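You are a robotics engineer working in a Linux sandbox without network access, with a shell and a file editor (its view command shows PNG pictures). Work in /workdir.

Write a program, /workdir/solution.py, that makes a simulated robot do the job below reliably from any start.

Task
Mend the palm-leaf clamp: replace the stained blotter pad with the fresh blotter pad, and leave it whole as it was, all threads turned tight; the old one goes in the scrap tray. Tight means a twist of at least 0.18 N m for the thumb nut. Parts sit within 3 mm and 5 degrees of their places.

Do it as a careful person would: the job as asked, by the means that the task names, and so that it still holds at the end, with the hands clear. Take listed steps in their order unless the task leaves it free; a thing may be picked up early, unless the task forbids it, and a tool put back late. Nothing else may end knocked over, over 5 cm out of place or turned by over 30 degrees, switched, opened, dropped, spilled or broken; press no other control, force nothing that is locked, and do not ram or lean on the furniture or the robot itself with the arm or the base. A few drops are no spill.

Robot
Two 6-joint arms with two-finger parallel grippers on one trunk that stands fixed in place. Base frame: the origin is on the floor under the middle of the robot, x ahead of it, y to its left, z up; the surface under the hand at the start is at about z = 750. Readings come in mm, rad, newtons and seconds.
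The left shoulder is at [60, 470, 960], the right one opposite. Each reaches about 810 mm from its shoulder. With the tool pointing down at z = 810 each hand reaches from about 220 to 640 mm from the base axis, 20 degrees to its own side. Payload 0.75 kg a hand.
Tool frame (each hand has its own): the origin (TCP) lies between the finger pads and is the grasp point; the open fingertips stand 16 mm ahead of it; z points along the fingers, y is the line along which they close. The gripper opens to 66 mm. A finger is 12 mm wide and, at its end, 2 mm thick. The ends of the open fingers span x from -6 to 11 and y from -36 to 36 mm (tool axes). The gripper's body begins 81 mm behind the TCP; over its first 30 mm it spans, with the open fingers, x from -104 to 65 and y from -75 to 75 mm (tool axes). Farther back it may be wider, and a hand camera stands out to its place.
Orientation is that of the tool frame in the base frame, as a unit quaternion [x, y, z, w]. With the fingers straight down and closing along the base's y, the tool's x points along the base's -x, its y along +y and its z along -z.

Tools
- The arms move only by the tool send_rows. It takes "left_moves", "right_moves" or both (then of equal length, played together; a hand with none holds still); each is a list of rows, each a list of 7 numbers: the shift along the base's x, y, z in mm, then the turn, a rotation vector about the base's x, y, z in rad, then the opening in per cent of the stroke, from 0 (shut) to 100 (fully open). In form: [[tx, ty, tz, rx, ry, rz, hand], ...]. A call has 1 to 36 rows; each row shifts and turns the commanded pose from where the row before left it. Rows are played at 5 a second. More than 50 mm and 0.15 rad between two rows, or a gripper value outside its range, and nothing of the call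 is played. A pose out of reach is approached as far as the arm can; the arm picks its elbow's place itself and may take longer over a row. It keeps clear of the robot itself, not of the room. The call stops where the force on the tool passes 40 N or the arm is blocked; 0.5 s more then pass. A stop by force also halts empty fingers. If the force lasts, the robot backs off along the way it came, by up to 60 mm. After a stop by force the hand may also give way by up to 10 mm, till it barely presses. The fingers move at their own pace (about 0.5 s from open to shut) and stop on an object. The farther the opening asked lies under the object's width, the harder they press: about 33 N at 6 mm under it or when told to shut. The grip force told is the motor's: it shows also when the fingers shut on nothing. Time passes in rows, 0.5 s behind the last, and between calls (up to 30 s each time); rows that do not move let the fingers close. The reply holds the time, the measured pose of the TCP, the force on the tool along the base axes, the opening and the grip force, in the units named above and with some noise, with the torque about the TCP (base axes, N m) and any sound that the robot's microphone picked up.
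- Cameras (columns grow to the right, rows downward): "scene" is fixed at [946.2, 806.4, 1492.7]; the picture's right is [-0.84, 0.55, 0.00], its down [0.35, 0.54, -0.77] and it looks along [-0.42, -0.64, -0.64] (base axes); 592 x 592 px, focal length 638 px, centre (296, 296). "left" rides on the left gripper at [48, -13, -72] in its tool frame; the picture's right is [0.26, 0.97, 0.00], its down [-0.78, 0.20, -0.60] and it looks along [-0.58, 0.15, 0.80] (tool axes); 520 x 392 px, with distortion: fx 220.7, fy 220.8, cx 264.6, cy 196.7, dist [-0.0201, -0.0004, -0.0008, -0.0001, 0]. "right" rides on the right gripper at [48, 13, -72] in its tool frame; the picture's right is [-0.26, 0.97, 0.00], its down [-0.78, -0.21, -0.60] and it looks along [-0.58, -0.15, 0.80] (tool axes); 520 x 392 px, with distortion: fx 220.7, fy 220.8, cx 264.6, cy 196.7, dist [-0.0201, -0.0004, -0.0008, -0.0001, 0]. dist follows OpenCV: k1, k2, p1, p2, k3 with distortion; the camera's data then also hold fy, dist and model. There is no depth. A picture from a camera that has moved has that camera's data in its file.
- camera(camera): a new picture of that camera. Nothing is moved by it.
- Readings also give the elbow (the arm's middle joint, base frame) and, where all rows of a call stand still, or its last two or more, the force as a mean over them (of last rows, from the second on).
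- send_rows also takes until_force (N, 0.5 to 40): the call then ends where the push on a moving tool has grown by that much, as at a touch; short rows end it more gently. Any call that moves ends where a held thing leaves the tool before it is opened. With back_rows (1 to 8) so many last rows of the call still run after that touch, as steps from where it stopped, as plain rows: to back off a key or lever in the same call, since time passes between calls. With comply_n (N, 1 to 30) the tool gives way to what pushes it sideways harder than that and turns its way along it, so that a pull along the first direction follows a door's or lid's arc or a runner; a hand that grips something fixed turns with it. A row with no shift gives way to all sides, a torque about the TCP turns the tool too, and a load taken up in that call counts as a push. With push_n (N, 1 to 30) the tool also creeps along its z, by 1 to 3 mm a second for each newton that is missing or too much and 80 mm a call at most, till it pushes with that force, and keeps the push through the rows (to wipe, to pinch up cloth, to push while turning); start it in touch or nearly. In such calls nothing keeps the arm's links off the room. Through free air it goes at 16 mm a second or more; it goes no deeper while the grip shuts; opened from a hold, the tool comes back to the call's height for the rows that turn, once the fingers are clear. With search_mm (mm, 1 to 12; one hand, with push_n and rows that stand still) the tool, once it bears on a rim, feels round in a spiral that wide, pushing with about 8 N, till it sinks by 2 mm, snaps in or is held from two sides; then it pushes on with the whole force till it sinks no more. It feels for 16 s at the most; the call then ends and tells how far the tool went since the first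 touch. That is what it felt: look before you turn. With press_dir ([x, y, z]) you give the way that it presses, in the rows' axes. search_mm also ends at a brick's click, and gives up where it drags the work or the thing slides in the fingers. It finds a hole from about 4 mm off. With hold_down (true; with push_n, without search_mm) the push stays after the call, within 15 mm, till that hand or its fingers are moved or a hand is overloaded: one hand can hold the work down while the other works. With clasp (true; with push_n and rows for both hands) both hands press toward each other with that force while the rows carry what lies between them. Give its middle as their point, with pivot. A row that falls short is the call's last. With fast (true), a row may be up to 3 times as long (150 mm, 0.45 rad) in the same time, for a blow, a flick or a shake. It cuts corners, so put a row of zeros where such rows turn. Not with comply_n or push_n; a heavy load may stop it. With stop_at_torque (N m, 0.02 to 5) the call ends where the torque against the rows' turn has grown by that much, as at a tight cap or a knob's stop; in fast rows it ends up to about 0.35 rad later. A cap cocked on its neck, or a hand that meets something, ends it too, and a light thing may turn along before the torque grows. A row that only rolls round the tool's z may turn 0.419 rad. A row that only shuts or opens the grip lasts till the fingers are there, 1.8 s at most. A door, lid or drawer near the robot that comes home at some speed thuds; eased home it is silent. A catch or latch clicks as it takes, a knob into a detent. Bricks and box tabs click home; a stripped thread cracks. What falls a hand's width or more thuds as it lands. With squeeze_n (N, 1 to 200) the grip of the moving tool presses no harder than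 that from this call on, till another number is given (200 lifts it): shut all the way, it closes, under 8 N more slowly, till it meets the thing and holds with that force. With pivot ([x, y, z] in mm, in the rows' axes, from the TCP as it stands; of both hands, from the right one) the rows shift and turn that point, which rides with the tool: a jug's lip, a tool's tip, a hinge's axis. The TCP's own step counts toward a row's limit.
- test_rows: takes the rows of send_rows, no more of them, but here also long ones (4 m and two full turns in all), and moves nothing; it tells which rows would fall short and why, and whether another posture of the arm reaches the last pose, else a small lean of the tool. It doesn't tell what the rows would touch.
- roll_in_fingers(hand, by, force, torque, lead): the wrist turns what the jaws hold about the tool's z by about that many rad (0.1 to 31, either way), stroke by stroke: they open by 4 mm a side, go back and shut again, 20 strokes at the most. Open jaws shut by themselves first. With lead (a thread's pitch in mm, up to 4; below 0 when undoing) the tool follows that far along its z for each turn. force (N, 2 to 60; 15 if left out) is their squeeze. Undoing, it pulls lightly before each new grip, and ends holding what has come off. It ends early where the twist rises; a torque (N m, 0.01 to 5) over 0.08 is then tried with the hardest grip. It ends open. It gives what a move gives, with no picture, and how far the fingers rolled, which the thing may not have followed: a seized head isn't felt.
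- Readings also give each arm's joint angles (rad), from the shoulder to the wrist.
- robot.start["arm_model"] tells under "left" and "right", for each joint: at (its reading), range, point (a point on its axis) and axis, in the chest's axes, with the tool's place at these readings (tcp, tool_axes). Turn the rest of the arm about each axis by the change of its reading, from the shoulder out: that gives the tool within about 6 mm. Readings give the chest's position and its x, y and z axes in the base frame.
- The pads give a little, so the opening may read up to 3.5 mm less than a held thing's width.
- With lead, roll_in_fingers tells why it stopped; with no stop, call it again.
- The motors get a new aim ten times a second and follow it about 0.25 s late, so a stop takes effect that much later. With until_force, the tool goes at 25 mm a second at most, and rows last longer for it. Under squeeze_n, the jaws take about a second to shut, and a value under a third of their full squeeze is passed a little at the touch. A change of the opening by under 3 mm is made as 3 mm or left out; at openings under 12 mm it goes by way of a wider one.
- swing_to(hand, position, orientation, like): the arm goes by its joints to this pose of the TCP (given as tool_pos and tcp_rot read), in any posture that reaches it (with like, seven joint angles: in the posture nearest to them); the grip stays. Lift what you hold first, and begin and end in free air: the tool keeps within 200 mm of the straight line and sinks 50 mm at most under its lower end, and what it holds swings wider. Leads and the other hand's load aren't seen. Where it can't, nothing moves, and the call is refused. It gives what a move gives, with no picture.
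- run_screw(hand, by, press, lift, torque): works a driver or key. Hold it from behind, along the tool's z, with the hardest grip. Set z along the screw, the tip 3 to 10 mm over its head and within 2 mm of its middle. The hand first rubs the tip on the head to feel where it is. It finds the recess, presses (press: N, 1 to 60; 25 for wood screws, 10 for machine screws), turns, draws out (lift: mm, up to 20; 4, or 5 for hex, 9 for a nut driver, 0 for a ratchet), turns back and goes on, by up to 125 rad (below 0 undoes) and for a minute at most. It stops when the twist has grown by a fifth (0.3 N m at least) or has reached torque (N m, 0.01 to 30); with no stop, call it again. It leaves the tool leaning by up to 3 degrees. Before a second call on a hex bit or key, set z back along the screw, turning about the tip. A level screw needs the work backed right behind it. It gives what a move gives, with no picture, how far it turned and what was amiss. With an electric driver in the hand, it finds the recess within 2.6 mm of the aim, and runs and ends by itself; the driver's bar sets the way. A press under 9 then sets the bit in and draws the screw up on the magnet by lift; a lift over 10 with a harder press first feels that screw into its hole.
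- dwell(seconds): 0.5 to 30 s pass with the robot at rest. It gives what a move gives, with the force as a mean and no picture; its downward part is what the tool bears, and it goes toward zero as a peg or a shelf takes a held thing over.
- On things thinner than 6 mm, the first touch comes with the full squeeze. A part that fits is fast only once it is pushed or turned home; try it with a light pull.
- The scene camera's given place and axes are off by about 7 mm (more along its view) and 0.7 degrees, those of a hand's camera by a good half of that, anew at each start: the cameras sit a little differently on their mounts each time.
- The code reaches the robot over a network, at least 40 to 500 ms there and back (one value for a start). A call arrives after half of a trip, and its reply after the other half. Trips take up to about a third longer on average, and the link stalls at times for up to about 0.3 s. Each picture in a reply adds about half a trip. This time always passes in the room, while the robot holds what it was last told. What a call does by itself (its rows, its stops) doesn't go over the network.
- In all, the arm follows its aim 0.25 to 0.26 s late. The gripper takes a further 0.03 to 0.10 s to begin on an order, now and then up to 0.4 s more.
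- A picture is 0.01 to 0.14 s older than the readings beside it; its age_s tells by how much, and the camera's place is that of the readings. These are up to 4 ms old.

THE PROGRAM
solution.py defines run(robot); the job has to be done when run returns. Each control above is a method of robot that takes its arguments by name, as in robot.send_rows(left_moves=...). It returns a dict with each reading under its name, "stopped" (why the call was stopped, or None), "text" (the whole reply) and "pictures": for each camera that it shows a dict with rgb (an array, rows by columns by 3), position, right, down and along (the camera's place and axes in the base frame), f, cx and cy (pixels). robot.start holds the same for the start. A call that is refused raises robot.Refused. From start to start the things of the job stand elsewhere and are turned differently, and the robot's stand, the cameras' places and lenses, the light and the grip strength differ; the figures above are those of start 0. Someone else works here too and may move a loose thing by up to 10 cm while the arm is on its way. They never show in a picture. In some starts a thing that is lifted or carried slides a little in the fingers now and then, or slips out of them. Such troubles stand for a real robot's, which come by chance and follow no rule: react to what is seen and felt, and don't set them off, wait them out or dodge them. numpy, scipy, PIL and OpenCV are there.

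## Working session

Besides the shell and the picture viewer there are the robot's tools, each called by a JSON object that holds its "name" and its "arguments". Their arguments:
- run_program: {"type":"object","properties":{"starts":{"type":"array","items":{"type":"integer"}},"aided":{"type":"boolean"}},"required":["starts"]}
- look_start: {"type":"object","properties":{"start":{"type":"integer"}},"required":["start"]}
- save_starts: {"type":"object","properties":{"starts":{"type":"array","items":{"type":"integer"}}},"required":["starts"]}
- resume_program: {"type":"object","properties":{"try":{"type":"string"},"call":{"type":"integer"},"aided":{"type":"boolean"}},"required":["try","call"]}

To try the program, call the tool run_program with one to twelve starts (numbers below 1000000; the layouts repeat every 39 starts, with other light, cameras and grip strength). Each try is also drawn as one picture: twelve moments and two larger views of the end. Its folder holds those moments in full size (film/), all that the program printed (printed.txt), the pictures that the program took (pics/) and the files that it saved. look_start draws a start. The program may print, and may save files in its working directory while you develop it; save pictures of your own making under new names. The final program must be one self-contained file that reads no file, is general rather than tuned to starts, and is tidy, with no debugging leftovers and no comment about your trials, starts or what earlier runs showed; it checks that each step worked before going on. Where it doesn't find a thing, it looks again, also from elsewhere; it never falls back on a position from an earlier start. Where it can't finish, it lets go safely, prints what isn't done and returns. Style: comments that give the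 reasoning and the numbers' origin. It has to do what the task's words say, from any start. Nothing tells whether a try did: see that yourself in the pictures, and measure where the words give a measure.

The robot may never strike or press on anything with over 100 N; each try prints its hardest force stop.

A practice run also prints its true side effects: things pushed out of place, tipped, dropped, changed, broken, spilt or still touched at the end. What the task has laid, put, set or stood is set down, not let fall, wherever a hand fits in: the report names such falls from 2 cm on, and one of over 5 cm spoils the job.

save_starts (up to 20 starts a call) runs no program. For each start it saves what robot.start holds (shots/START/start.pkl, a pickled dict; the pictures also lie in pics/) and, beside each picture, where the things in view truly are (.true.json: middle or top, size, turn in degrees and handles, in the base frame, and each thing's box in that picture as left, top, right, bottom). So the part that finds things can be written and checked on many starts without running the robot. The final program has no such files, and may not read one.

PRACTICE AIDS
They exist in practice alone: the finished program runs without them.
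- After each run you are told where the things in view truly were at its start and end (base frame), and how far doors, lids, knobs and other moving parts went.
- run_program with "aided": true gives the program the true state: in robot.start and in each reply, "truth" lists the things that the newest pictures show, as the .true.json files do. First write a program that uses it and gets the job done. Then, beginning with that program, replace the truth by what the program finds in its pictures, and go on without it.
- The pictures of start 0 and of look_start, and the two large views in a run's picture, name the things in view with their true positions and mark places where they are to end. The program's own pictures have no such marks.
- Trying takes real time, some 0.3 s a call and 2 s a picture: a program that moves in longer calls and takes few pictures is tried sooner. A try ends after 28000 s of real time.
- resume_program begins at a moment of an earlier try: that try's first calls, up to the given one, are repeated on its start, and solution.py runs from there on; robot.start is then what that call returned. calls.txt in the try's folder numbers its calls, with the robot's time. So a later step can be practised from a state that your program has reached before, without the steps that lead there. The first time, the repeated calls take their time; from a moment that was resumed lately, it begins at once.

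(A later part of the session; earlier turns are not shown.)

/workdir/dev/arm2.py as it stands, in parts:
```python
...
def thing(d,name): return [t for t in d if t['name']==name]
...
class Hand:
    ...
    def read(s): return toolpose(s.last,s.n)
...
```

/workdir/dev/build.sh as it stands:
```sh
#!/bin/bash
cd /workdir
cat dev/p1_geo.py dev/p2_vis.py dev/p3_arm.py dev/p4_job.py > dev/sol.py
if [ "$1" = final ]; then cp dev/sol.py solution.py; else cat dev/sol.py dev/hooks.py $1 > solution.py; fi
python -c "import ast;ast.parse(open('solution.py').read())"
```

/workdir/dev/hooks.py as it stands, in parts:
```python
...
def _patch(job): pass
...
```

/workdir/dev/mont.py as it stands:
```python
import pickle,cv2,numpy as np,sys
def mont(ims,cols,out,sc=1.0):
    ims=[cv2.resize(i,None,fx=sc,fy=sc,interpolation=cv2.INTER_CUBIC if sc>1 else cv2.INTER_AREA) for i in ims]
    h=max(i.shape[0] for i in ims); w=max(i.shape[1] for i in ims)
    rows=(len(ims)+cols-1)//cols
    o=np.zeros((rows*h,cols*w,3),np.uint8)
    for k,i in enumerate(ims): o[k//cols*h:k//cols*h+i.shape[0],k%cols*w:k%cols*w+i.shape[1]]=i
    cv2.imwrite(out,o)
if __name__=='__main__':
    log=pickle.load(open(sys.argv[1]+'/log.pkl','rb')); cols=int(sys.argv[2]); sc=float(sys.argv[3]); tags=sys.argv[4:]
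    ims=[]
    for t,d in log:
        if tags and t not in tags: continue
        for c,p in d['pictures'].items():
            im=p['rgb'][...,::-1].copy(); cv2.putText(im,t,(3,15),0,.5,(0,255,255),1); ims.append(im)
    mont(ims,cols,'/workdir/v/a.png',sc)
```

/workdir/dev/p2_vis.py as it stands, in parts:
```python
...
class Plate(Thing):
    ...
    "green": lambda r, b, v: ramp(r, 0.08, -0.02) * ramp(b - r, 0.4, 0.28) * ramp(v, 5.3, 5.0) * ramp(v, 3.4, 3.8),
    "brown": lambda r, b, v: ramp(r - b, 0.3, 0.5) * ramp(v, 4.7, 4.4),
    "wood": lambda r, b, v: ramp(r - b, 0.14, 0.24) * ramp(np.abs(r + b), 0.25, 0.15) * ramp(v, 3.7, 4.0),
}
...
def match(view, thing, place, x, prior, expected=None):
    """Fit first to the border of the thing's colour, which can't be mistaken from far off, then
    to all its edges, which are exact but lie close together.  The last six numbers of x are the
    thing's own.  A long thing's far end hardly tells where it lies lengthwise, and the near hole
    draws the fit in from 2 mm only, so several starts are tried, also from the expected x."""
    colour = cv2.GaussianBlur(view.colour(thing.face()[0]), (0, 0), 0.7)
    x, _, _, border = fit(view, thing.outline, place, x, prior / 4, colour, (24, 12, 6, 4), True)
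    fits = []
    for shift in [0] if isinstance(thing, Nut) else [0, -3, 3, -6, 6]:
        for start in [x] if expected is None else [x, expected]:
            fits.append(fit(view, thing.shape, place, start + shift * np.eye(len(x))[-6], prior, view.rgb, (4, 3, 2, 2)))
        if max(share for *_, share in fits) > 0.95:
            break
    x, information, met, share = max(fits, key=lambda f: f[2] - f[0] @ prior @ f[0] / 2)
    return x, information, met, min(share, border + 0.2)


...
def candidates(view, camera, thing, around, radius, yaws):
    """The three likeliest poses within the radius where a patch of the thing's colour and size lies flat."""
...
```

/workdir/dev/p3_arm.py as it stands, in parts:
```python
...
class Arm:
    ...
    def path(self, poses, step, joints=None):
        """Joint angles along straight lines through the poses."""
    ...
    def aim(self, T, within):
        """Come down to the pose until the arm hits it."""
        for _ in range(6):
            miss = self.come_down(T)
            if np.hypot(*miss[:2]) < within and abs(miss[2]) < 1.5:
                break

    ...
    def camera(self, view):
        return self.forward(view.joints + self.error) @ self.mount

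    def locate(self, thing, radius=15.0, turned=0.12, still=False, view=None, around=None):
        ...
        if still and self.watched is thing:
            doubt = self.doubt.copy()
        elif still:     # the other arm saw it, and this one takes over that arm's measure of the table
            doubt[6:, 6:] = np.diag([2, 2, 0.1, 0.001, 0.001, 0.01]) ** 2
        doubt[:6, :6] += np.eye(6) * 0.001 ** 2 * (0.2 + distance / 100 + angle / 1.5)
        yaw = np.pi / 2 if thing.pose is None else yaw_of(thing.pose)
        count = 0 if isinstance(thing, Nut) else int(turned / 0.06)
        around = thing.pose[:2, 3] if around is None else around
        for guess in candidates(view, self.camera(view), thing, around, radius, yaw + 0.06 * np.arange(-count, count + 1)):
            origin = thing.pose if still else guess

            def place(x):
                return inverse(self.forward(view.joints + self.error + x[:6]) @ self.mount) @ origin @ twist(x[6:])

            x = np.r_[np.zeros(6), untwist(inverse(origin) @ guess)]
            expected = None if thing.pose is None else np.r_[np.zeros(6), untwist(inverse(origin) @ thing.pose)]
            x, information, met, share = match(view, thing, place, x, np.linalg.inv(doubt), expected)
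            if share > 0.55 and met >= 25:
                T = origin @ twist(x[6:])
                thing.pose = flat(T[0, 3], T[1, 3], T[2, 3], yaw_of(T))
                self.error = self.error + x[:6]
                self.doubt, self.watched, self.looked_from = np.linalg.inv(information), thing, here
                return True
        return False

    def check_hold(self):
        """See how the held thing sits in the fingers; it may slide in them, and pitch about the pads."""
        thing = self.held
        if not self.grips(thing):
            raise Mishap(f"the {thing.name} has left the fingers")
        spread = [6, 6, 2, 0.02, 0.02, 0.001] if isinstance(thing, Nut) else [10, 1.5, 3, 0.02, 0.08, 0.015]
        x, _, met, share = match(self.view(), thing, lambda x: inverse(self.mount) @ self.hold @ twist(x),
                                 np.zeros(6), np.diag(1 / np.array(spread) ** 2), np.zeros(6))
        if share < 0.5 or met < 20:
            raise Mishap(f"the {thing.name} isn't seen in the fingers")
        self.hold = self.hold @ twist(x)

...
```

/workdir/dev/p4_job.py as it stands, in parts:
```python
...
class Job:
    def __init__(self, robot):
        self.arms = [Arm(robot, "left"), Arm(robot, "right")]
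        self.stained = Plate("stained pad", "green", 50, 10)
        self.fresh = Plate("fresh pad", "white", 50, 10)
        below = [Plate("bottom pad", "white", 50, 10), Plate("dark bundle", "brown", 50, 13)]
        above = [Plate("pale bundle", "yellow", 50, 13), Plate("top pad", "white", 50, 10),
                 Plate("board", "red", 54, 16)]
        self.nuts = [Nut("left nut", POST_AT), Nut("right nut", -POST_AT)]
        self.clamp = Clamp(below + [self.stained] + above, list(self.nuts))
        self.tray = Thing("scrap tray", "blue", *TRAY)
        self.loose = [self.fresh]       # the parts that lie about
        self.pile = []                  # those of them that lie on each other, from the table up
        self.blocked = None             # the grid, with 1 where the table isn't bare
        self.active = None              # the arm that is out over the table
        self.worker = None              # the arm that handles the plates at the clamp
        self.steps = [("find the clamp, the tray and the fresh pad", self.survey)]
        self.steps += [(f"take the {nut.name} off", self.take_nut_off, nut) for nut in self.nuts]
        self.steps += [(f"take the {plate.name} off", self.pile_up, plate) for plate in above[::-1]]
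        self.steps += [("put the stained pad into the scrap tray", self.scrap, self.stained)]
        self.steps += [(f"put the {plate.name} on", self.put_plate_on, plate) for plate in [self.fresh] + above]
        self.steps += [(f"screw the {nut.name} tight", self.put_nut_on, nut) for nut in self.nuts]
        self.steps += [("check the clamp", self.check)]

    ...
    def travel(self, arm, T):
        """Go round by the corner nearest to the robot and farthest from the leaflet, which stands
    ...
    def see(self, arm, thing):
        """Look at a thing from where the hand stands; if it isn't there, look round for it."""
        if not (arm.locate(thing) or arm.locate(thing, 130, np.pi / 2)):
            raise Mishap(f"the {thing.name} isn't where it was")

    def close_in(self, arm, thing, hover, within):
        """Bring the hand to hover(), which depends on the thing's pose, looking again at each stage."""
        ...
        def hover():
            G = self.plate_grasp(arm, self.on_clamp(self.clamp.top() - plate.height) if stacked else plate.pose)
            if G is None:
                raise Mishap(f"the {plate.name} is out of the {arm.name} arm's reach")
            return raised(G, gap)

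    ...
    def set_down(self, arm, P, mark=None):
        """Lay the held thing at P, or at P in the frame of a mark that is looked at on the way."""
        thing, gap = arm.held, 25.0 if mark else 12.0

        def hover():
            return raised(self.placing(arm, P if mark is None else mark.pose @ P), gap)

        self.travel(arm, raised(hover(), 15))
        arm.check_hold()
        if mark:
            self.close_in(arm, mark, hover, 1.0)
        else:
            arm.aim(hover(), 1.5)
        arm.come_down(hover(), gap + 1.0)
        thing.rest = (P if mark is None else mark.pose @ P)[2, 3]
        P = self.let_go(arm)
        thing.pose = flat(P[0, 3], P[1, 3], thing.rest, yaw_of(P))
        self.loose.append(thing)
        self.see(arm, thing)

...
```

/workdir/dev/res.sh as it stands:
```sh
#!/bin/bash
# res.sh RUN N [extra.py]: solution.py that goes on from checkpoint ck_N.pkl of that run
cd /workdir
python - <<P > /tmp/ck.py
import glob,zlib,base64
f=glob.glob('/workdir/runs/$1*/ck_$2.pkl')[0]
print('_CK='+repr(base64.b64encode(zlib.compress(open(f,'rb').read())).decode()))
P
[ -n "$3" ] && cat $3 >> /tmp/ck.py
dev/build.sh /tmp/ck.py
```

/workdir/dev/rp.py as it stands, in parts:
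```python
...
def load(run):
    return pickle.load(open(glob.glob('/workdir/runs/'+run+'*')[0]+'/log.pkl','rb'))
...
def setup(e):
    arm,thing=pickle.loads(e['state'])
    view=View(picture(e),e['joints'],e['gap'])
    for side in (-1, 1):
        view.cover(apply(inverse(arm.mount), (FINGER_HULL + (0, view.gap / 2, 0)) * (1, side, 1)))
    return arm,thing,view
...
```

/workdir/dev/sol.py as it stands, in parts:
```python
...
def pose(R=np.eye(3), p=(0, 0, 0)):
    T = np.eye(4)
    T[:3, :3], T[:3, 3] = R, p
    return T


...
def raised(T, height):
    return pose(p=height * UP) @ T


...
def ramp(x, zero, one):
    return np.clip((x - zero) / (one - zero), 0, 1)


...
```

```bash
cd /workdir; grep -v "sweep\|     down" runs/018_start0/printed.txt | cut -c1-190 | grep -v " nut " | head -70; python dev/rp.py 018 2 1.2 322 324c
```

```text
=== #0 t=None STEP find the clamp, the tray and the fresh pad
#0 t=None survey []
#4 t=3.9 search ['clamp']
  #6 see l clamp  [(548, 0.97)] OK [403.9  62.8 750. ] 90.6 true [410.0, 65.0, 797.0] -90.0 0 err [ 0.21 -0.08 -0.06 -0.05  0.98 -0.36] 0.2s
#6 t=7.6 calibrate ['left']
  #8 see l clamp  [(475, 0.96)] OK [403.1  63.2 750. ] 90.8 true [410.0, 65.0, 797.0] -90.0 0 err [ 0.45  0.16 -0.37 -0.15  1.18  0.15] 0.2s
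  #10 see l clamp still [(484, 0.92)] OK [403.3  62.1 750. ] 90.2 true [410.0, 65.0, 797.0] -90.0 0 err [ 0.51  0.24 -0.54 -0.1   1.18 -0.36] 0.7s
  #12 see l clamp still [(122, 0.95)] OK [404.4  64.4 750. ] 90.5 true [410.0, 65.0, 797.0] -90.0 0 err [ 0.4   0.19 -0.45 -0.15  1.31 -0.03] 0.3s
  #19 see r clamp still [(533, 0.95)] OK [404.2  64.1 750. ] 90.4 true [410.0, 65.0, 797.0] -90.0 0 err [ 0.87 -0.04 -0.35 -1.49  0.83 -2.61] 0.8s
  #21 see r clamp still [(215, 0.94)] OK [404.   64.1 750. ] 90.3 true [410.0, 65.0, 797.0] -90.0 0 err [ 0.9  -0.14 -0.2  -1.51  0.75 -2.4 ] 0.4s
  #23 see r clamp still [(521, 0.95)] OK [404.1  64.1 750. ] 90.4 true [410.0, 65.0, 797.0] -90.0 0 err [ 0.88 -0.27  0.01 -1.52  0.62 -2.5 ] 0.9s
#23 t=43.0 search ['scrap tray']
  #25 see r scrap tray  [(176, 0.85)] OK [ 375.4 -273.5  750. ] 90.3 true [380.0, -275.0, 761.0] -90.0 0 err [ 0.85 -0.29  0.07 -1.48  0.56 -2.49] 0.3s
#25 t=46.0 search ['fresh pad']
  #27 see r fresh pad  [(199, 0.97)] OK [ 488.  -174.7  750. ] 89.4 true [494.0, -174.0, 755.0] -91.0 0 err [ 0.82 -0.26  0.07 -1.42  0.56 -2.48] 0.1s
#27 t=48.4 unscrew ['left', 'left nut']
#90 t=178.1 set_down ['left']
#100 t=198.7 unscrew ['left', 'right nut']
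#212 t=467.7 set_down ['left']
=== #222 t=487.9 STEP take the board off
#222 t=487.9 take_plate ['left', 'board']
  #224 see l clamp  [(140, 0.95)] OK [402.9  65.  750. ] 90.4 true [410.0, 66.0, 797.0] -90.0 0 err [ 0.53  0.26 -0.63 -0.2   1.39  0.15] 0.2s
  #229 see l clamp  [(128, 0.89)] OK [403.1  64.8 750. ] 90.4 true [410.0, 66.0, 797.0] -90.0 0 err [ 0.53  0.31 -0.67 -0.22  1.45  0.17] 0.3s
  #234 hold board [(108, 0.91)] gap 53.5 moved [-0.6 -0.1  0.2] [-0.2 -0.1  0.3] at [402.7  64.9 861.9] tilt [-0.  -0.5] true [408.0, 68.0, 862.0] -90.0 1
#234 t=511.7 set_down ['left']
  #236 hold board [(114, 0.99)] gap 53.5 moved [-0.1 -0.   0. ] [0.3 0.  0. ] at [245.8 228.3 783.7] tilt [0.1 0.5] true [249.0, 232.0, 783.0] -90.0 0
  #244 see l board  [(126, 1.0)] OK [245.7 230.1 750. ] 90.2 true [249.0, 233.0, 758.0] -90.0 0 err [ 0.54  0.37 -0.88 -0.22  1.49  0.21] 0.1s
=== #244 t=532.0 STEP take the top pad off
#244 t=532.0 take_plate ['left', 'top pad']
  #246 see l clamp  [(183, 0.99)] OK [403.5  63.3 750. ] 90.5 true [410.0, 66.0, 797.0] -90.0 0 err [ 0.53  0.56 -1.02 -0.11  1.56  0.17] 0.1s
  #250 see l clamp  [(147, 0.93)] OK [403.6  63.  750. ] 90.6 true [410.0, 66.0, 797.0] -90.0 0 err [ 0.52  0.57 -1.02 -0.09  1.54  0.17] 0.3s
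  #255 hold top pad [(105, 0.85)] gap 48.8 moved [-1.1  0.1  0. ] [0.  0.2 0. ] at [403.2  63.6 861.5] tilt [ 0.1 -0.2] true [409.0, 67.0, 861.0] -90.0 0
#255 t=554.8 set_down ['left']
  #257 hold top pad [(114, 1.0)] gap 48.8 moved [ 0.  -0.   0.1] [ 0. -0.  0.] at [248.8 226.8 802.2] tilt [-0.5  0.7] true [251.0, 231.0, 802.0] -91.0 1
  #264 see l top pad  [(121, 0.97)] OK [244.5 232.4 766. ] 90.3 true [248.0, 235.0, 771.0] -90.0 0 err [ 0.52  0.46 -0.74 -0.06  1.38  0.15] 0.1s
=== #264 t=572.2 STEP take the pale bundle off
#264 t=572.2 take_plate ['left', 'pale bundle']
  #266 see l clamp  [(183, 1.0)] OK [402.6  63.4 750. ] 90.5 true [410.0, 66.0, 797.0] -90.0 0 err [ 0.51  0.42 -0.71 -0.01  1.41  0.13] 0.1s
  #268 see l clamp  [(161, 0.95)] OK [402.7  63.5 750. ] 90.5 true [410.0, 66.0, 797.0] -90.0 0 err [ 0.51  0.33 -0.65 -0.01  1.42  0.12] 0.2s
  #273 hold pale bundle [(114, 1.0)] gap 49.2 moved [-0.1 -0.   0.2] [-0.   0.2  0.3] at [402.8  63.5 861.6] tilt [ 0.5 -0.5] true [409.0, 67.0, 862.0] -90.0 1
#273 t=590.6 set_down ['left']
  #275 hold pale bundle [(111, 0.97)] gap 49.2 moved [ 0.  -0.   0.1] [-0.1 -0.   0.1] at [247.4 230.3 812.3] tilt [-0.2  0.1] true [251.0, 233.0, 813.0] -90.0 0
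  #283 see l pale bundle  [(125, 1.0)] OK [243.8 232.6 776. ] 90.3 true [249.0, 234.0, 782.0] -90.0 0 err [ 0.51  0.29 -0.52  0.    1.33  0.1 ] 0.1s
=== #283 t=610.9 STEP put the stained pad into the scrap tray
#283 t=610.9 take_plate ['left', 'stained pad']
  #285 see l clamp  [(177, 0.92)] OK [402.   64.1 750. ] 90.5 true [410.0, 66.0, 797.0] -90.0 0 err [ 0.51  0.18 -0.46  0.    1.37  0.09] 0.3s
  #291 see l clamp  [(169, 0.95)] OK [402.3  64.  750. ] 90.4 true [410.0, 66.0, 797.0] -90.0 0 err [ 0.52  0.22 -0.47 -0.    1.42  0.11] 0.1s
  #296 hold stained pad [(112, 0.97)] gap 49.2 moved [-0.8  0.1  0.3] [0.1 0.1 0.3] at [402.6  63.3 859.8] tilt [0.4 0. ] true [409.0, 66.0, 860.0] -90.0 0
#296 t=639.9 set_down ['left']
  #298 hold stained pad [(116, 1.0)] gap 49.2 moved [ 0.1 -0.2 -0.1] [0.2 0.1 0. ] at [257.1 -46.7 781.9] tilt [0.2 0.1] true [265.0, -45.0, 781.0] -91.0 0
  #308 see l stained pad  [(127, 1.0)] OK [253.7 -43.6 750. ] 89.9 true [262.0, -43.0, 755.0] -91.0 0 err [ 0.52  0.24 -0.46 -0.01  1.41  0.11] 0.1s
#308 t=663.8 take_plate ['right', 'stained pad']
  #311 see r stained pad  [(131, 1.0)] OK [257.5 -45.6 750. ] 89.6 true [262.0, -43.0, 755.0] -91.0 0 err [ 0.83 -0.09 -0.04 -1.43  0.6  -2.48] 0.1s
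  #315 see r stained pad  [(128, 1.0)] OK [257.7 -45.1 750. ] 89.5 true [262.0, -43.0, 755.0] -91.0 0 err [ 0.82 -0.03 -0.1  -1.4   0.57 -2.5 ] 0.1s
  #320 hold stained pad [(118, 0.99)] gap 49.2 moved [ 0.6 -0.1  0.8] [ 0.  -0.3 -0.3] at [257.  -45.4 778.5] tilt [0.4 0.3] true [261.0, -43.0, 778.0] -91.0 0
#320 t=691.4 set_down ['right', 'scrap tray']
  #322 hold stained pad [(107, 0.9)] gap 49.2 moved [ 0. -0.  0.] [-0.3 -0.   0. ] at [ 374.5 -273.9  798.3] tilt [-0.1  0.1] true [377.0, -274.0, 799.0] -90.0 0
  #324 see r scrap tray  [] FAIL [ 375.4 -273.5  750. ] 90.3 true [380.0, -275.0, 761.0] -90.0 0 err [ 0.82 -0.03 -0.1  -1.4   0.57 -2.5 ] 0.0s
  #325 see r scrap tray  [] FAIL [ 375.4 -273.5  750. ] 90.3 true [380.0, -275.0, 761.0] -90.0 0 err [ 0.82 -0.03 -0.1  -1.4   0.57 -2.5 ] 0.2s
END 698.5
Traceback (most recent call last):
  File "solution.py", line 1367, in run
    try: _run(_Rob(robot))
         ~~~~^^^^^^^^^^^^^
  File "solution.py", line 1357, in _run
    if _CK is None: return orig(robot)
322 hold stained pad True [(107, 0.9)] [ 374.5 -273.9  793.3] 90.4
324 locate scrap tray False [] [ 375.4 -273.5  750. ] 90.3
```

View /workdir/v/a.png

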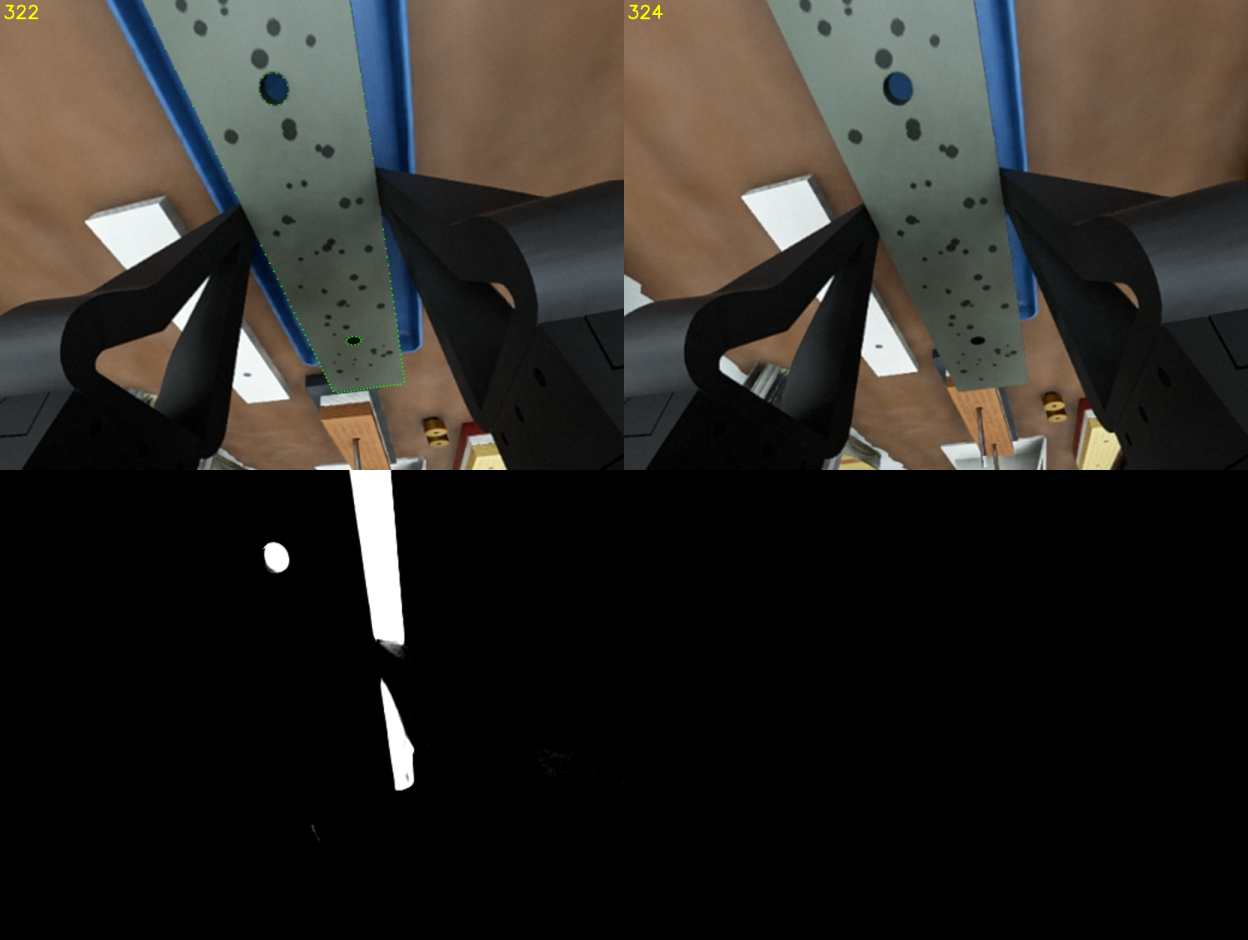

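```bash
cd /workdir && python - <<'E'
s=open('dev/p3_arm.py').read()
s=s.replace('''        for guess in candidates(view, self.camera(view), thing, around, radius, yaw + 0.06 * np.arange(-count, count + 1)):
''','''        guesses = candidates(view, self.camera(view), thing, around, radius, yaw + 0.06 * np.arange(-count, count + 1))
        for guess in guesses + [thing.pose] * (thing.pose is not None):     # a mostly hidden thing gives no patch
''')
s=s.replace("if share > 0.55 and met >= 25:","if share > 0.72 and met >= 25:")
s=s.replace("if share < 0.5 or met < 20:","if share < 0.6 or met < 20:")
open('dev/p3_arm.py','w').write(s)
s=open('dev/p4_job.py').read()
s=s.replace('''        self.travel(arm, raised(hover(), 15))
        arm.check_hold()
        if mark:
            self.close_in(arm, mark, hover, 1.0)
        else:
            arm.aim(hover(), 1.5)
''','''        if mark:    # from straight above the load would hide it
            self.travel(arm, pose(p=(-100, 0, 15)) @ hover())
            self.see(arm, mark)
        self.travel(arm, raised(hover(), 15))
        arm.check_hold()
        arm.aim(hover(), 1.5)
        if mark:
            self.see(arm, mark)
''')
s=s.replace("thing, gap = arm.held, 25.0 if mark else 12.0","thing, gap = arm.held, mark.height + 3 if mark else 12.0")
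open('dev/p4_job.py','w').write(s)
E
cat > /tmp/z.py <<'E'
import sys; sys.path.insert(0,'/workdir/dev')
from rp import *
log={e['n']:e for e in load('018')}
a,t,v=setup(log[322])
for nm,(x,y) in dict(b1=(290,352),b2=(305,378),tab=(335,335),tab2=(400,100),tab3=(245,365)).items(): print(nm,[round(float(l[y-2:y+3,x-2:x+3].mean()),2) for l in v.logs])
E
dev/res.sh 018 283; python /tmp/z.py
```

```text
b1 [0.27, -0.39, 4.97]
b2 [0.29, -0.38, 4.92]
tab [0.23, -0.24, 4.71]
tab2 [0.21, -0.21, 4.62]
tab3 [0.25, -0.28, 4.69]
```

{"name": "resume_program", "arguments": {"try": "018_start0", "call": 283, "aided": true}}

```text
start 0: the program crashed; ended at 753 s after 70 calls; force stops 0; side effects: none; picture: runs/019_start0/film.png
truly, at the start (base frame, mm): blotter pad middle [410.0, 65.0, 770.0], turned -90.0 degrees; dark leaf bundle middle [410.0, 65.0, 781.0], turned -90.0 degrees; fresh blotter pad middle [494.0, -174.0, 755.0], turned -91.0 degrees; pale leaf bundle middle [410.0, 65.0, 804.0], turned -90.0 degrees; blotter pad middle [410.0, 65.0, 816.0], turned -90.0 degrees; clamp board middle [410.0, 65.0, 829.0], turned -90.0 degrees; thumb nut middle [410.0, 130.0, 845.0], turned -90.0 degrees; thumb nut middle [410.0, 0.0, 845.0], turned -90.0 degrees; stained blotter pad middle [410.0, 65.0, 793.0], turned -90.0 degrees; scrap top [380.0, -275.0, 754.0], turned -90.0 degrees; clamp bed middle [410.0, 65.0, 797.0], turned -90.0 degrees; leaflet middle [428.0, 453.0, 883.0], turned -91.0 degrees; scrap tray middle [380.0, -275.0, 761.0], turned -90.0 degrees; fanned book middle [680.0, -12.0, 853.0], turned -71.0 degrees; toppled book middle [718.0, 175.0, 765.0], turned -174.0 degrees
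truly, at the end (base frame, mm): blotter pad middle [409.0, 66.0, 770.0], turned -90.0 degrees; dark leaf bundle middle [409.0, 66.0, 781.0], turned -90.0 degrees; fresh blotter pad middle [259.0, -44.0, 755.0], turned -90.0 degrees; pale leaf bundle middle [249.0, 234.0, 782.0], turned -90.0 degrees; blotter pad middle [248.0, 235.0, 771.0], turned -90.0 degrees; clamp board middle [249.0, 233.0, 758.0], turned -90.0 degrees; thumb nut middle [311.0, 127.0, 758.0], turned 157.0 degrees; thumb nut middle [316.0, 82.0, 758.0], turned -158.0 degrees; stained blotter pad middle [379.0, -278.0, 759.0], turned -90.0 degrees; scrap top [380.0, -275.0, 754.0], turned -90.0 degrees; clamp bed middle [410.0, 66.0, 797.0], turned -90.0 degrees; scrap tray middle [380.0, -275.0, 761.0], turned -90.0 degrees; fanned book middle [680.0, -12.0, 853.0], turned -71.0 degrees; toppled book middle [718.0, 175.0, 765.0], turned -174.0 degrees; leaflet middle [428.0, 453.0, 883.0], turned -91.0 degrees
 -47.3 779.3] tilt [0.3 0.5] true [256.0, -46.0, 779.0] -90.0 0
     down 0 [1.2 0.  1.2] [ 0.1 -0.1 -0.1] F [0.4, 0.9, 2.5] r 450
     down 13 [ 0.  -1.   1.4] [ 0.2 -0.1  0. ] F [-0.3, -1.8, 10.5] r 450
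  #348 see r fresh pad  [(128, 0.98)] OK [254.1 -46.7 750. ] 90.1 true [259.0, -44.0, 755.0] -90.0 0 err [ 0.82  0.11 -0.24 -1.29  0.6  -2.5 ] 0.1s
#348 t=740.0 sight_posts ['left']
  #351 see l clamp  [(214, 0.31)] FAIL [401.9  63.9 750. ] 90.4 true [410.0, 66.0, 797.0] -90.0 0 err [ 0.53  0.26 -0.46 -0.02  1.41  0.1 ] 0.3s
  #352 see l clamp  [(210, 0.35)] FAIL [401.9  63.9 750. ] 90.4 true [410.0, 66.0, 797.0] -90.0 0 err [ 0.53  0.26 -0.46 -0.02  1.41  0.1 ] 0.3s
  #353 see l clamp  [(208, 0.39), (208, 0.36)] FAIL [401.9  63.9 750. ] 90.4 true [410.0, 66.0, 797.0] -90.0 0 err [ 0.53  0.26 -0.46 -0.02  1.41  0.1 ] 0.7s
END 750.6
Traceback (most recent call last):
  File "solution.py", line 1370, in run
    try: _run(_Rob(robot))
         ~~~~^^^^^^^^^^^^^
  File "solution.py", line 1364, in _run
    _patch(job); job.work()
                 ~~~~~~~~^^
  File "solution.py", line 1272, in work
    self.attempt(*self.steps[0][1:])
    ~~~~~~~~~~~~^^^^^^^^^^^^^^^^^^^^
  File "solution.py", line 1353, in attempt
    print(f"=== #{_S['n']} t={_S.get('t')} STEP",self.steps[0][0]); _pk.dump((self,_S['n']),open(f"ck_{_S['n']}.pkl",'wb')); _att(self,step,*things)
                                                                                                                             ~~~~^^^^^^^^^^^^^^^^^^^
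  File "solution.py", line 1268, in attempt
    step(*things)
    ~~~~^^^^^^^^^
  File "solution.py", line 1256, in put_plate_on
    error = self.sight_posts(arm, lambda: self.plate_grasp(arm, self.on_clamp(POST_TOP + 4)))
  File "solution.py", line 1345, in g
    print(f"#{_S['n']} t={_S.get('t')} {name}",[getattr(x,'name','') for x in a if hasattr(x,'name')]); r=f(self,*a,**k)
                                                                                                          ~^^^^^^^^^^^^^
  File "solution.py", line 1084, in sight_posts
    self.see(arm, self.clamp)
    ~~~~~~~~^^^^^^^^^^^^^^^^^
  File "solution.py", line 954, in see
    raise Mishap(f"the {thing.name} isn't where it was")
<run_path>.Mishap: the clamp isn't where it was
```

```bash
cd /workdir && cat runs/019_start0/printed.txt | cut -c1-190 | sed -n 14,45p; python dev/rp.py 019 2 1.4 351c; cat > /tmp/z.py <<'E'
import sys; sys.path.insert(0,'/workdir/dev')
from rp import *
log={e['n']:e for e in load('019')}
a,t,v=setup(log[351])
for nm,(x,y) in dict(b0=(290,10),b1=(270,110),b2=(250,160),b3=(225,235),tab=(400,100),tab2=(420,30),tab3=(190,60),tab4=(320,200)).items(): print(nm,[round(float(l[y-2:y+3,x-2:x+3].mean()),2) for l in v.logs])
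E
python /tmp/z.py
```

```text
     down 13 [0.1 1.3 1.9] [0.3 0.  0.3] F [0.2, 3.4, 9.9] r 531
  #304 see l stained pad  [(127, 1.0)] OK [254.7 -42.  750. ] 90.2 true [263.0, -41.0, 755.0] -90.0 0 err [ 0.53  0.26 -0.46 -0.02  1.41  0.1 ] 0.1s
#304 t=653.5 take_plate ['right', 'stained pad']
  #307 see r stained pad  [(131, 1.0)] OK [258.9 -43.8 750. ] 89.8 true [263.0, -41.0, 755.0] -90.0 0 err [ 0.84 -0.09 -0.04 -1.43  0.62 -2.47] 0.1s
     down 0 [0.1 0.2 1. ] [-0.1 -0.3 -0.1] F [2.0, 1.6, 1.7] r 452
  #309 see r stained pad  [(127, 0.99)] OK [259.1 -43.6 750. ] 89.8 true [263.0, -41.0, 755.0] -90.0 0 err [ 0.83 -0.05 -0.08 -1.42  0.59 -2.48] 0.1s
     down 11 [-0.2  0.5  0.7] [-0.1  0.2 -0.5] F [0.8, 0.2, 3.1] r 453
  #314 hold stained pad [(118, 1.0)] gap 49.2 moved [ 1.  -0.   0.6] [-0.  -0.2 -0.2] at [258.4 -42.4 777.5] tilt [0.4 0.3] true [262.0, -41.0, 777.0] -91.0 1
#314 t=676.1 set_down ['right', 'scrap tray']
  #316 see r scrap tray  [(72, 0.99)] OK [ 376.9 -276.8  750. ] 90.2 true [380.0, -275.0, 761.0] -90.0 0 err [ 0.83 -0.05 -0.1  -1.43  0.59 -2.48] 0.1s
  #318 hold stained pad [(118, 1.0)] gap 49.2 moved [ 0.  -0.1 -0. ] [-0.2 -0.   0. ] at [ 376.4 -278.6  796.6] tilt [0.1 0.2] true [379.0, -279.0, 797.0] -91.0 1
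     down 0 [-1.6  0.5 -0.5] [ 0. -0.  0.] F [0.4, 0.4, 1.8] r 364
     down 0 [ 0.4 -0.7 -1. ] [ 0.  -0.  -0.3] F [1.3, -0.3, 3.2] r 364
  #321 see r scrap tray  [(59, 0.97)] OK [ 376.6 -278.9  750. ] 90.1 true [380.0, -275.0, 761.0] -90.0 0 err [ 0.83 -0.1  -0.11 -1.42  0.63 -2.48] 0.1s
     down 26 [-0.2  0.9  1.3] [ 0.1 -0.2  0.1] F [-1.7, -2.5, 8.6] r 363
  #327 see r stained pad  [(129, 1.0)] OK [ 376.  -278.5  754. ] 90.2 true [379.0, -278.0, 759.0] -90.0 0 err [ 0.83 -0.09 -0.15 -1.41  0.66 -2.48] 0.1s
=== #327 t=699.2 STEP put the fresh pad on
#327 t=699.2 take_plate ['right', 'fresh pad']
  #329 see r fresh pad  [(128, 0.99)] OK [ 489.9 -174.5  750. ] 89.3 true [494.0, -174.0, 755.0] -91.0 0 err [ 0.82  0.08 -0.23 -1.35  0.72 -2.49] 0.1s
     down 0 [-1.1  0.2 -0.2] [0.1 0.1 0.2] F [0.8, 0.3, 2.8] r 510
     down 0 [-1.1 -0.6 -0.7] [-0.2 -0.1  0. ] F [1.1, 1.0, 2.5] r 510
     down 0 [-0.3  1.1  0.3] [0.1 0.4 0. ] F [1.8, -0.3, 4.0] r 510
     down 0 [ 0.9 -0.2 -0.4] [ 0.2 -0.3  0. ] F [0.4, 1.1, 2.5] r 510
  #334 see r fresh pad  [(128, 1.0)] OK [ 490.3 -174.1  750. ] 89.3 true [494.0, -174.0, 755.0] -91.0 0 err [ 0.82  0.11 -0.26 -1.3   0.72 -2.5 ] 0.1s
     down 11 [-1.5  0.1  0. ] [-0.1  0.  -0. ] F [0.7, 0.2, 3.7] r 511
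  #339 hold fresh pad [(119, 1.0)] gap 48.8 moved [ 1.2 -0.1  1. ] [ 0.2 -0.2 -0.4] at [ 486.5 -174.   777.7] tilt [0.9 0.1] true [490.0, -175.0, 777.0] -91.0 1
#339 t=721.9 set_down ['right']
  #341 hold fresh pad [(119, 1.0)] gap 48.8 moved [ 0.  -0.  -0.1] [-0.  0. -0.] at [252.3 -47.3 779.3] tilt [0.3 0.5] true [256.0, -46.0, 779.0] -90.0 0
     down 0 [1.2 0.  1.2] [ 0.1 -0.1 -0.1] F [0.4, 0.9, 2.5] r 450
     down 13 [ 0.  -1.   1.4] [ 0.2 -0.1  0. ] F [-0.3, -1.8, 10.5] r 450
  #348 see r fresh pad  [(128, 0.98)] OK [254.1 -46.7 750. ] 90.1 true [259.0, -44.0, 755.0] -90.0 0 err [ 0.82  0.11 -0.24 -1.29  0.6  -2.5 ] 0.1s
#348 t=740.0 sight_posts ['left']
351 locate clamp False [(214, 0.31)] [401.9  63.9 750. ] 90.4
b0 [0.37, -0.41, 4.54]
b1 [0.29, -0.29, 4.88]
b2 [0.27, -0.27, 4.99]
b3 [0.21, -0.24, 5.12]
tab [0.24, -0.25, 4.7]
tab2 [0.25, -0.26, 4.54]
tab3 [0.17, -0.14, 4.74]
tab4 [0.2, -0.18, 4.82]
```

View /workdir/v/a.png

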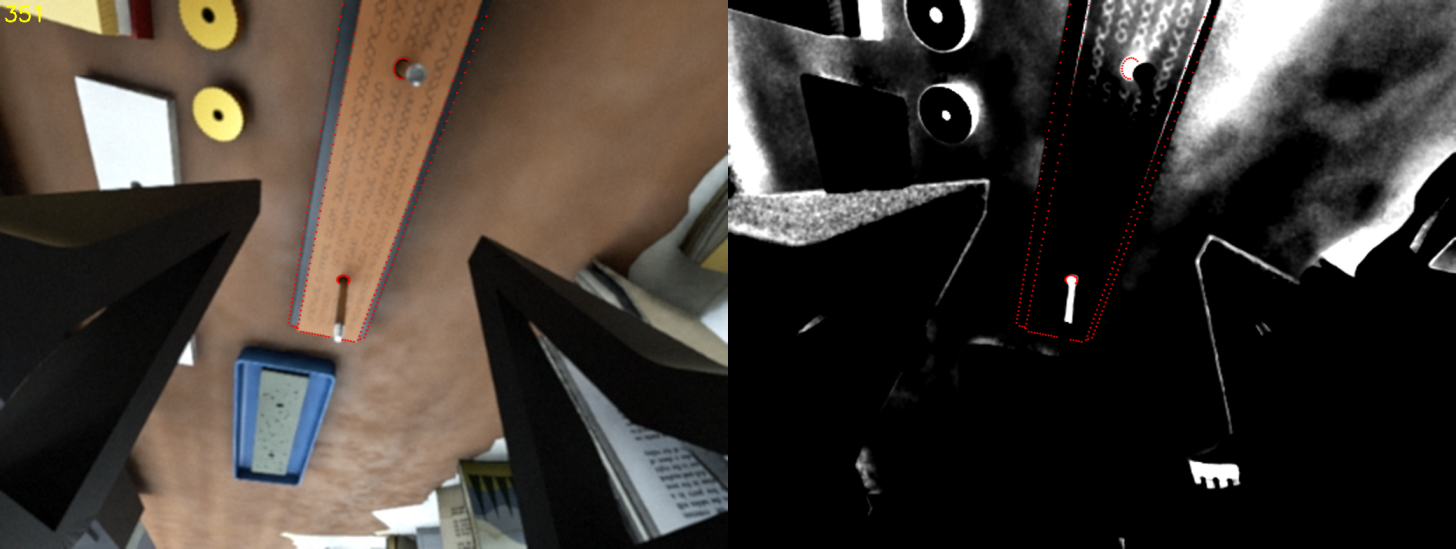

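```bash
cd /workdir && python - <<'E'
s=open('dev/p2_vis.py').read()
s=s.replace('''    "brown": lambda r, b, v: ramp(r - b, 0.3, 0.5) * ramp(v, 4.7, 4.4),\n''','')
s=s.replace("min(share, border + 0.2)","min(share, border + 0.35)")
open('dev/p2_vis.py','w').write(s)
s=open('dev/p4_job.py').read()
s=s.replace('Plate("dark bundle", "brown", 50, 13)','Plate("dark bundle", "wood", 50, 13)')
open('dev/p4_job.py','w').write(s)
open('/tmp/p.py','w').write('def _patch(job): job.clamp.plates[1].colour="wood"\n')
E
dev/res.sh 019 327 /tmp/p.py; head -3 runs/019_start0/calls.txt; tail -2 runs/019_start0/calls.txt
```

```text
1 1.5 s swing_to
2 1.9 s camera
3 3.9 s swing_to
352 752.1 s camera
353 753.0 s camera
```

{"name": "resume_program", "arguments": {"try": "019_start0", "call": 327, "aided": true}}

```text
start 0: the program crashed; ended at 1025 s after 169 calls; force stops 0; side effects: none; picture: runs/020_start0/film.png
truly, at the start (base frame, mm): blotter pad middle [410.0, 65.0, 770.0], turned -90.0 degrees; dark leaf bundle middle [410.0, 65.0, 781.0], turned -90.0 degrees; fresh blotter pad middle [494.0, -174.0, 755.0], turned -91.0 degrees; pale leaf bundle middle [410.0, 65.0, 804.0], turned -90.0 degrees; blotter pad middle [410.0, 65.0, 816.0], turned -90.0 degrees; clamp board middle [410.0, 65.0, 829.0], turned -90.0 degrees; thumb nut middle [410.0, 130.0, 845.0], turned -90.0 degrees; thumb nut middle [410.0, 0.0, 845.0], turned -90.0 degrees; stained blotter pad middle [410.0, 65.0, 793.0], turned -90.0 degrees; scrap top [380.0, -275.0, 754.0], turned -90.0 degrees; clamp bed middle [410.0, 65.0, 797.0], turned -90.0 degrees; leaflet middle [428.0, 453.0, 883.0], turned -91.0 degrees; scrap tray middle [380.0, -275.0, 761.0], turned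 -90.0 degrees; fanned book middle [680.0, -12.0, 853.0], turned -71.0 degrees; toppled book middle [718.0, 175.0, 765.0], turned -174.0 degrees
truly, at the end (base frame, mm): blotter pad middle [409.0, 66.0, 770.0], turned -90.0 degrees; dark leaf bundle middle [409.0, 66.0, 781.0], turned -90.0 degrees; fresh blotter pad middle [409.0, 67.0, 793.0], turned -90.0 degrees; pale leaf bundle middle [409.0, 66.0, 804.0], turned -90.0 degrees; blotter pad middle [409.0, 67.0, 816.0], turned -90.0 degrees; clamp board middle [409.0, 65.0, 829.0], turned -90.0 degrees; thumb nut middle [358.0, 131.0, 808.0], turned 1.0 degrees; thumb nut middle [316.0, 82.0, 758.0], turned -158.0 degrees; stained blotter pad middle [379.0, -278.0, 759.0], turned -90.0 degrees; scrap top [380.0, -275.0, 754.0], turned -90.0 degrees; clamp bed middle [410.0, 66.0, 797.0], turned -90.0 degrees; scrap tray middle [380.0, -275.0, 761.0], turned -90.0 degrees; fanned book middle [680.0, -12.0, 853.0], turned -71.0 degrees; leaflet middle [428.0, 453.0, 883.0], turned -91.0 degrees; toppled book middle [718.0, 175.0, 765.0], turned -174.0 degrees
 797.0], -90.0, 0)]
     sweep [ 0.4 -1.   3.4] [-0.1 -0.5  0.3] F [2.4, -3.3, 3.0] Mz 0.0 gap 25.1
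   NOTE screwed 0.0 [397.8 125.8 865.8] [([405.0, 130.0, 851.0], 67.0, 1), ([316.0, 82.0, 758.0], -158.0, 0), ([410.0, 66.0, 797.0], -90.0, 0)]
     sweep [ 0.  -2.   3.7] [-0.5 -0.3 -0.3] F [2.5, -3.0, 0.4] Mz -0.01 gap 50.2
     sweep [7.  4.7 3.9] [-0.2 -0.9  0.8] F [0.5, 1.7, 2.2] Mz -0.02 gap 25.4
   NOTE screwed 0.5 [404.4 131.5 865.9] [([418.0, 136.0, 849.0], -107.0, 30), ([316.0, 82.0, 758.0], -158.0, 0), ([410.0, 66.0, 797.0], -90.0, 0)]
     sweep [0.3 0.1 4.1] [-0.2 -0.2 -0.2] F [-3.1, 2.1, 1.4] Mz 0.02 gap 49.2
  #495 see l left nut  [(19, 0.32), (19, 0.32)] FAIL [397.4 126.8 839.5] 0.0 true [408.0, 144.0, 848.0] -57.0 52 err [ 0.55  0.07 -0.44  0.44  1.69  0.1 ] 0.1s
END 1025.2
Traceback (most recent call last):
  File "solution.py", line 1369, in run
    try: _run(_Rob(robot))
         ~~~~^^^^^^^^^^^^^
  File "solution.py", line 1363, in _run
    _patch(job); job.work()
                 ~~~~~~~~^^
  File "solution.py", line 1271, in work
    self.attempt(*self.steps[0][1:])
    ~~~~~~~~~~~~^^^^^^^^^^^^^^^^^^^^
  File "solution.py", line 1352, in attempt
    print(f"=== #{_S['n']} t={_S.get('t')} STEP",self.steps[0][0]); _pk.dump((self,_S['n']),open(f"ck_{_S['n']}.pkl",'wb')); _att(self,step,*things)
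                                                                                                                             ~~~~^^^^^^^^^^^^^^^^^^^
  File "solution.py", line 1267, in attempt
    step(*things)
    ~~~~^^^^^^^^^
  File "solution.py", line 1261, in put_nut_on
    self.screw_on(self.nearest(self.post(nut)), nut)
    ~~~~~~~~~~~~~^^^^^^^^^^^^^^^^^^^^^^^^^^^^^^^^^^^
  File "solution.py", line 1344, in g
    print(f"#{_S['n']} t={_S.get('t')} {name}",[getattr(x,'name','') for x in a if hasattr(x,'name')]); r=f(self,*a,**k)
                                                                                                          ~^^^^^^^^^^^^^
  File "solution.py", line 1219, in screw_on
    arm.grip(nut)
    ~~~~~~~~^^^^^
  File "solution.py", line 715, in grip
    raise Mishap(f"the fingers shut to {self.gap():.1f} mm instead of on the {thing.name}")
<run_path>.Mishap: the fingers shut to 16.2 mm instead of on the left nut
```

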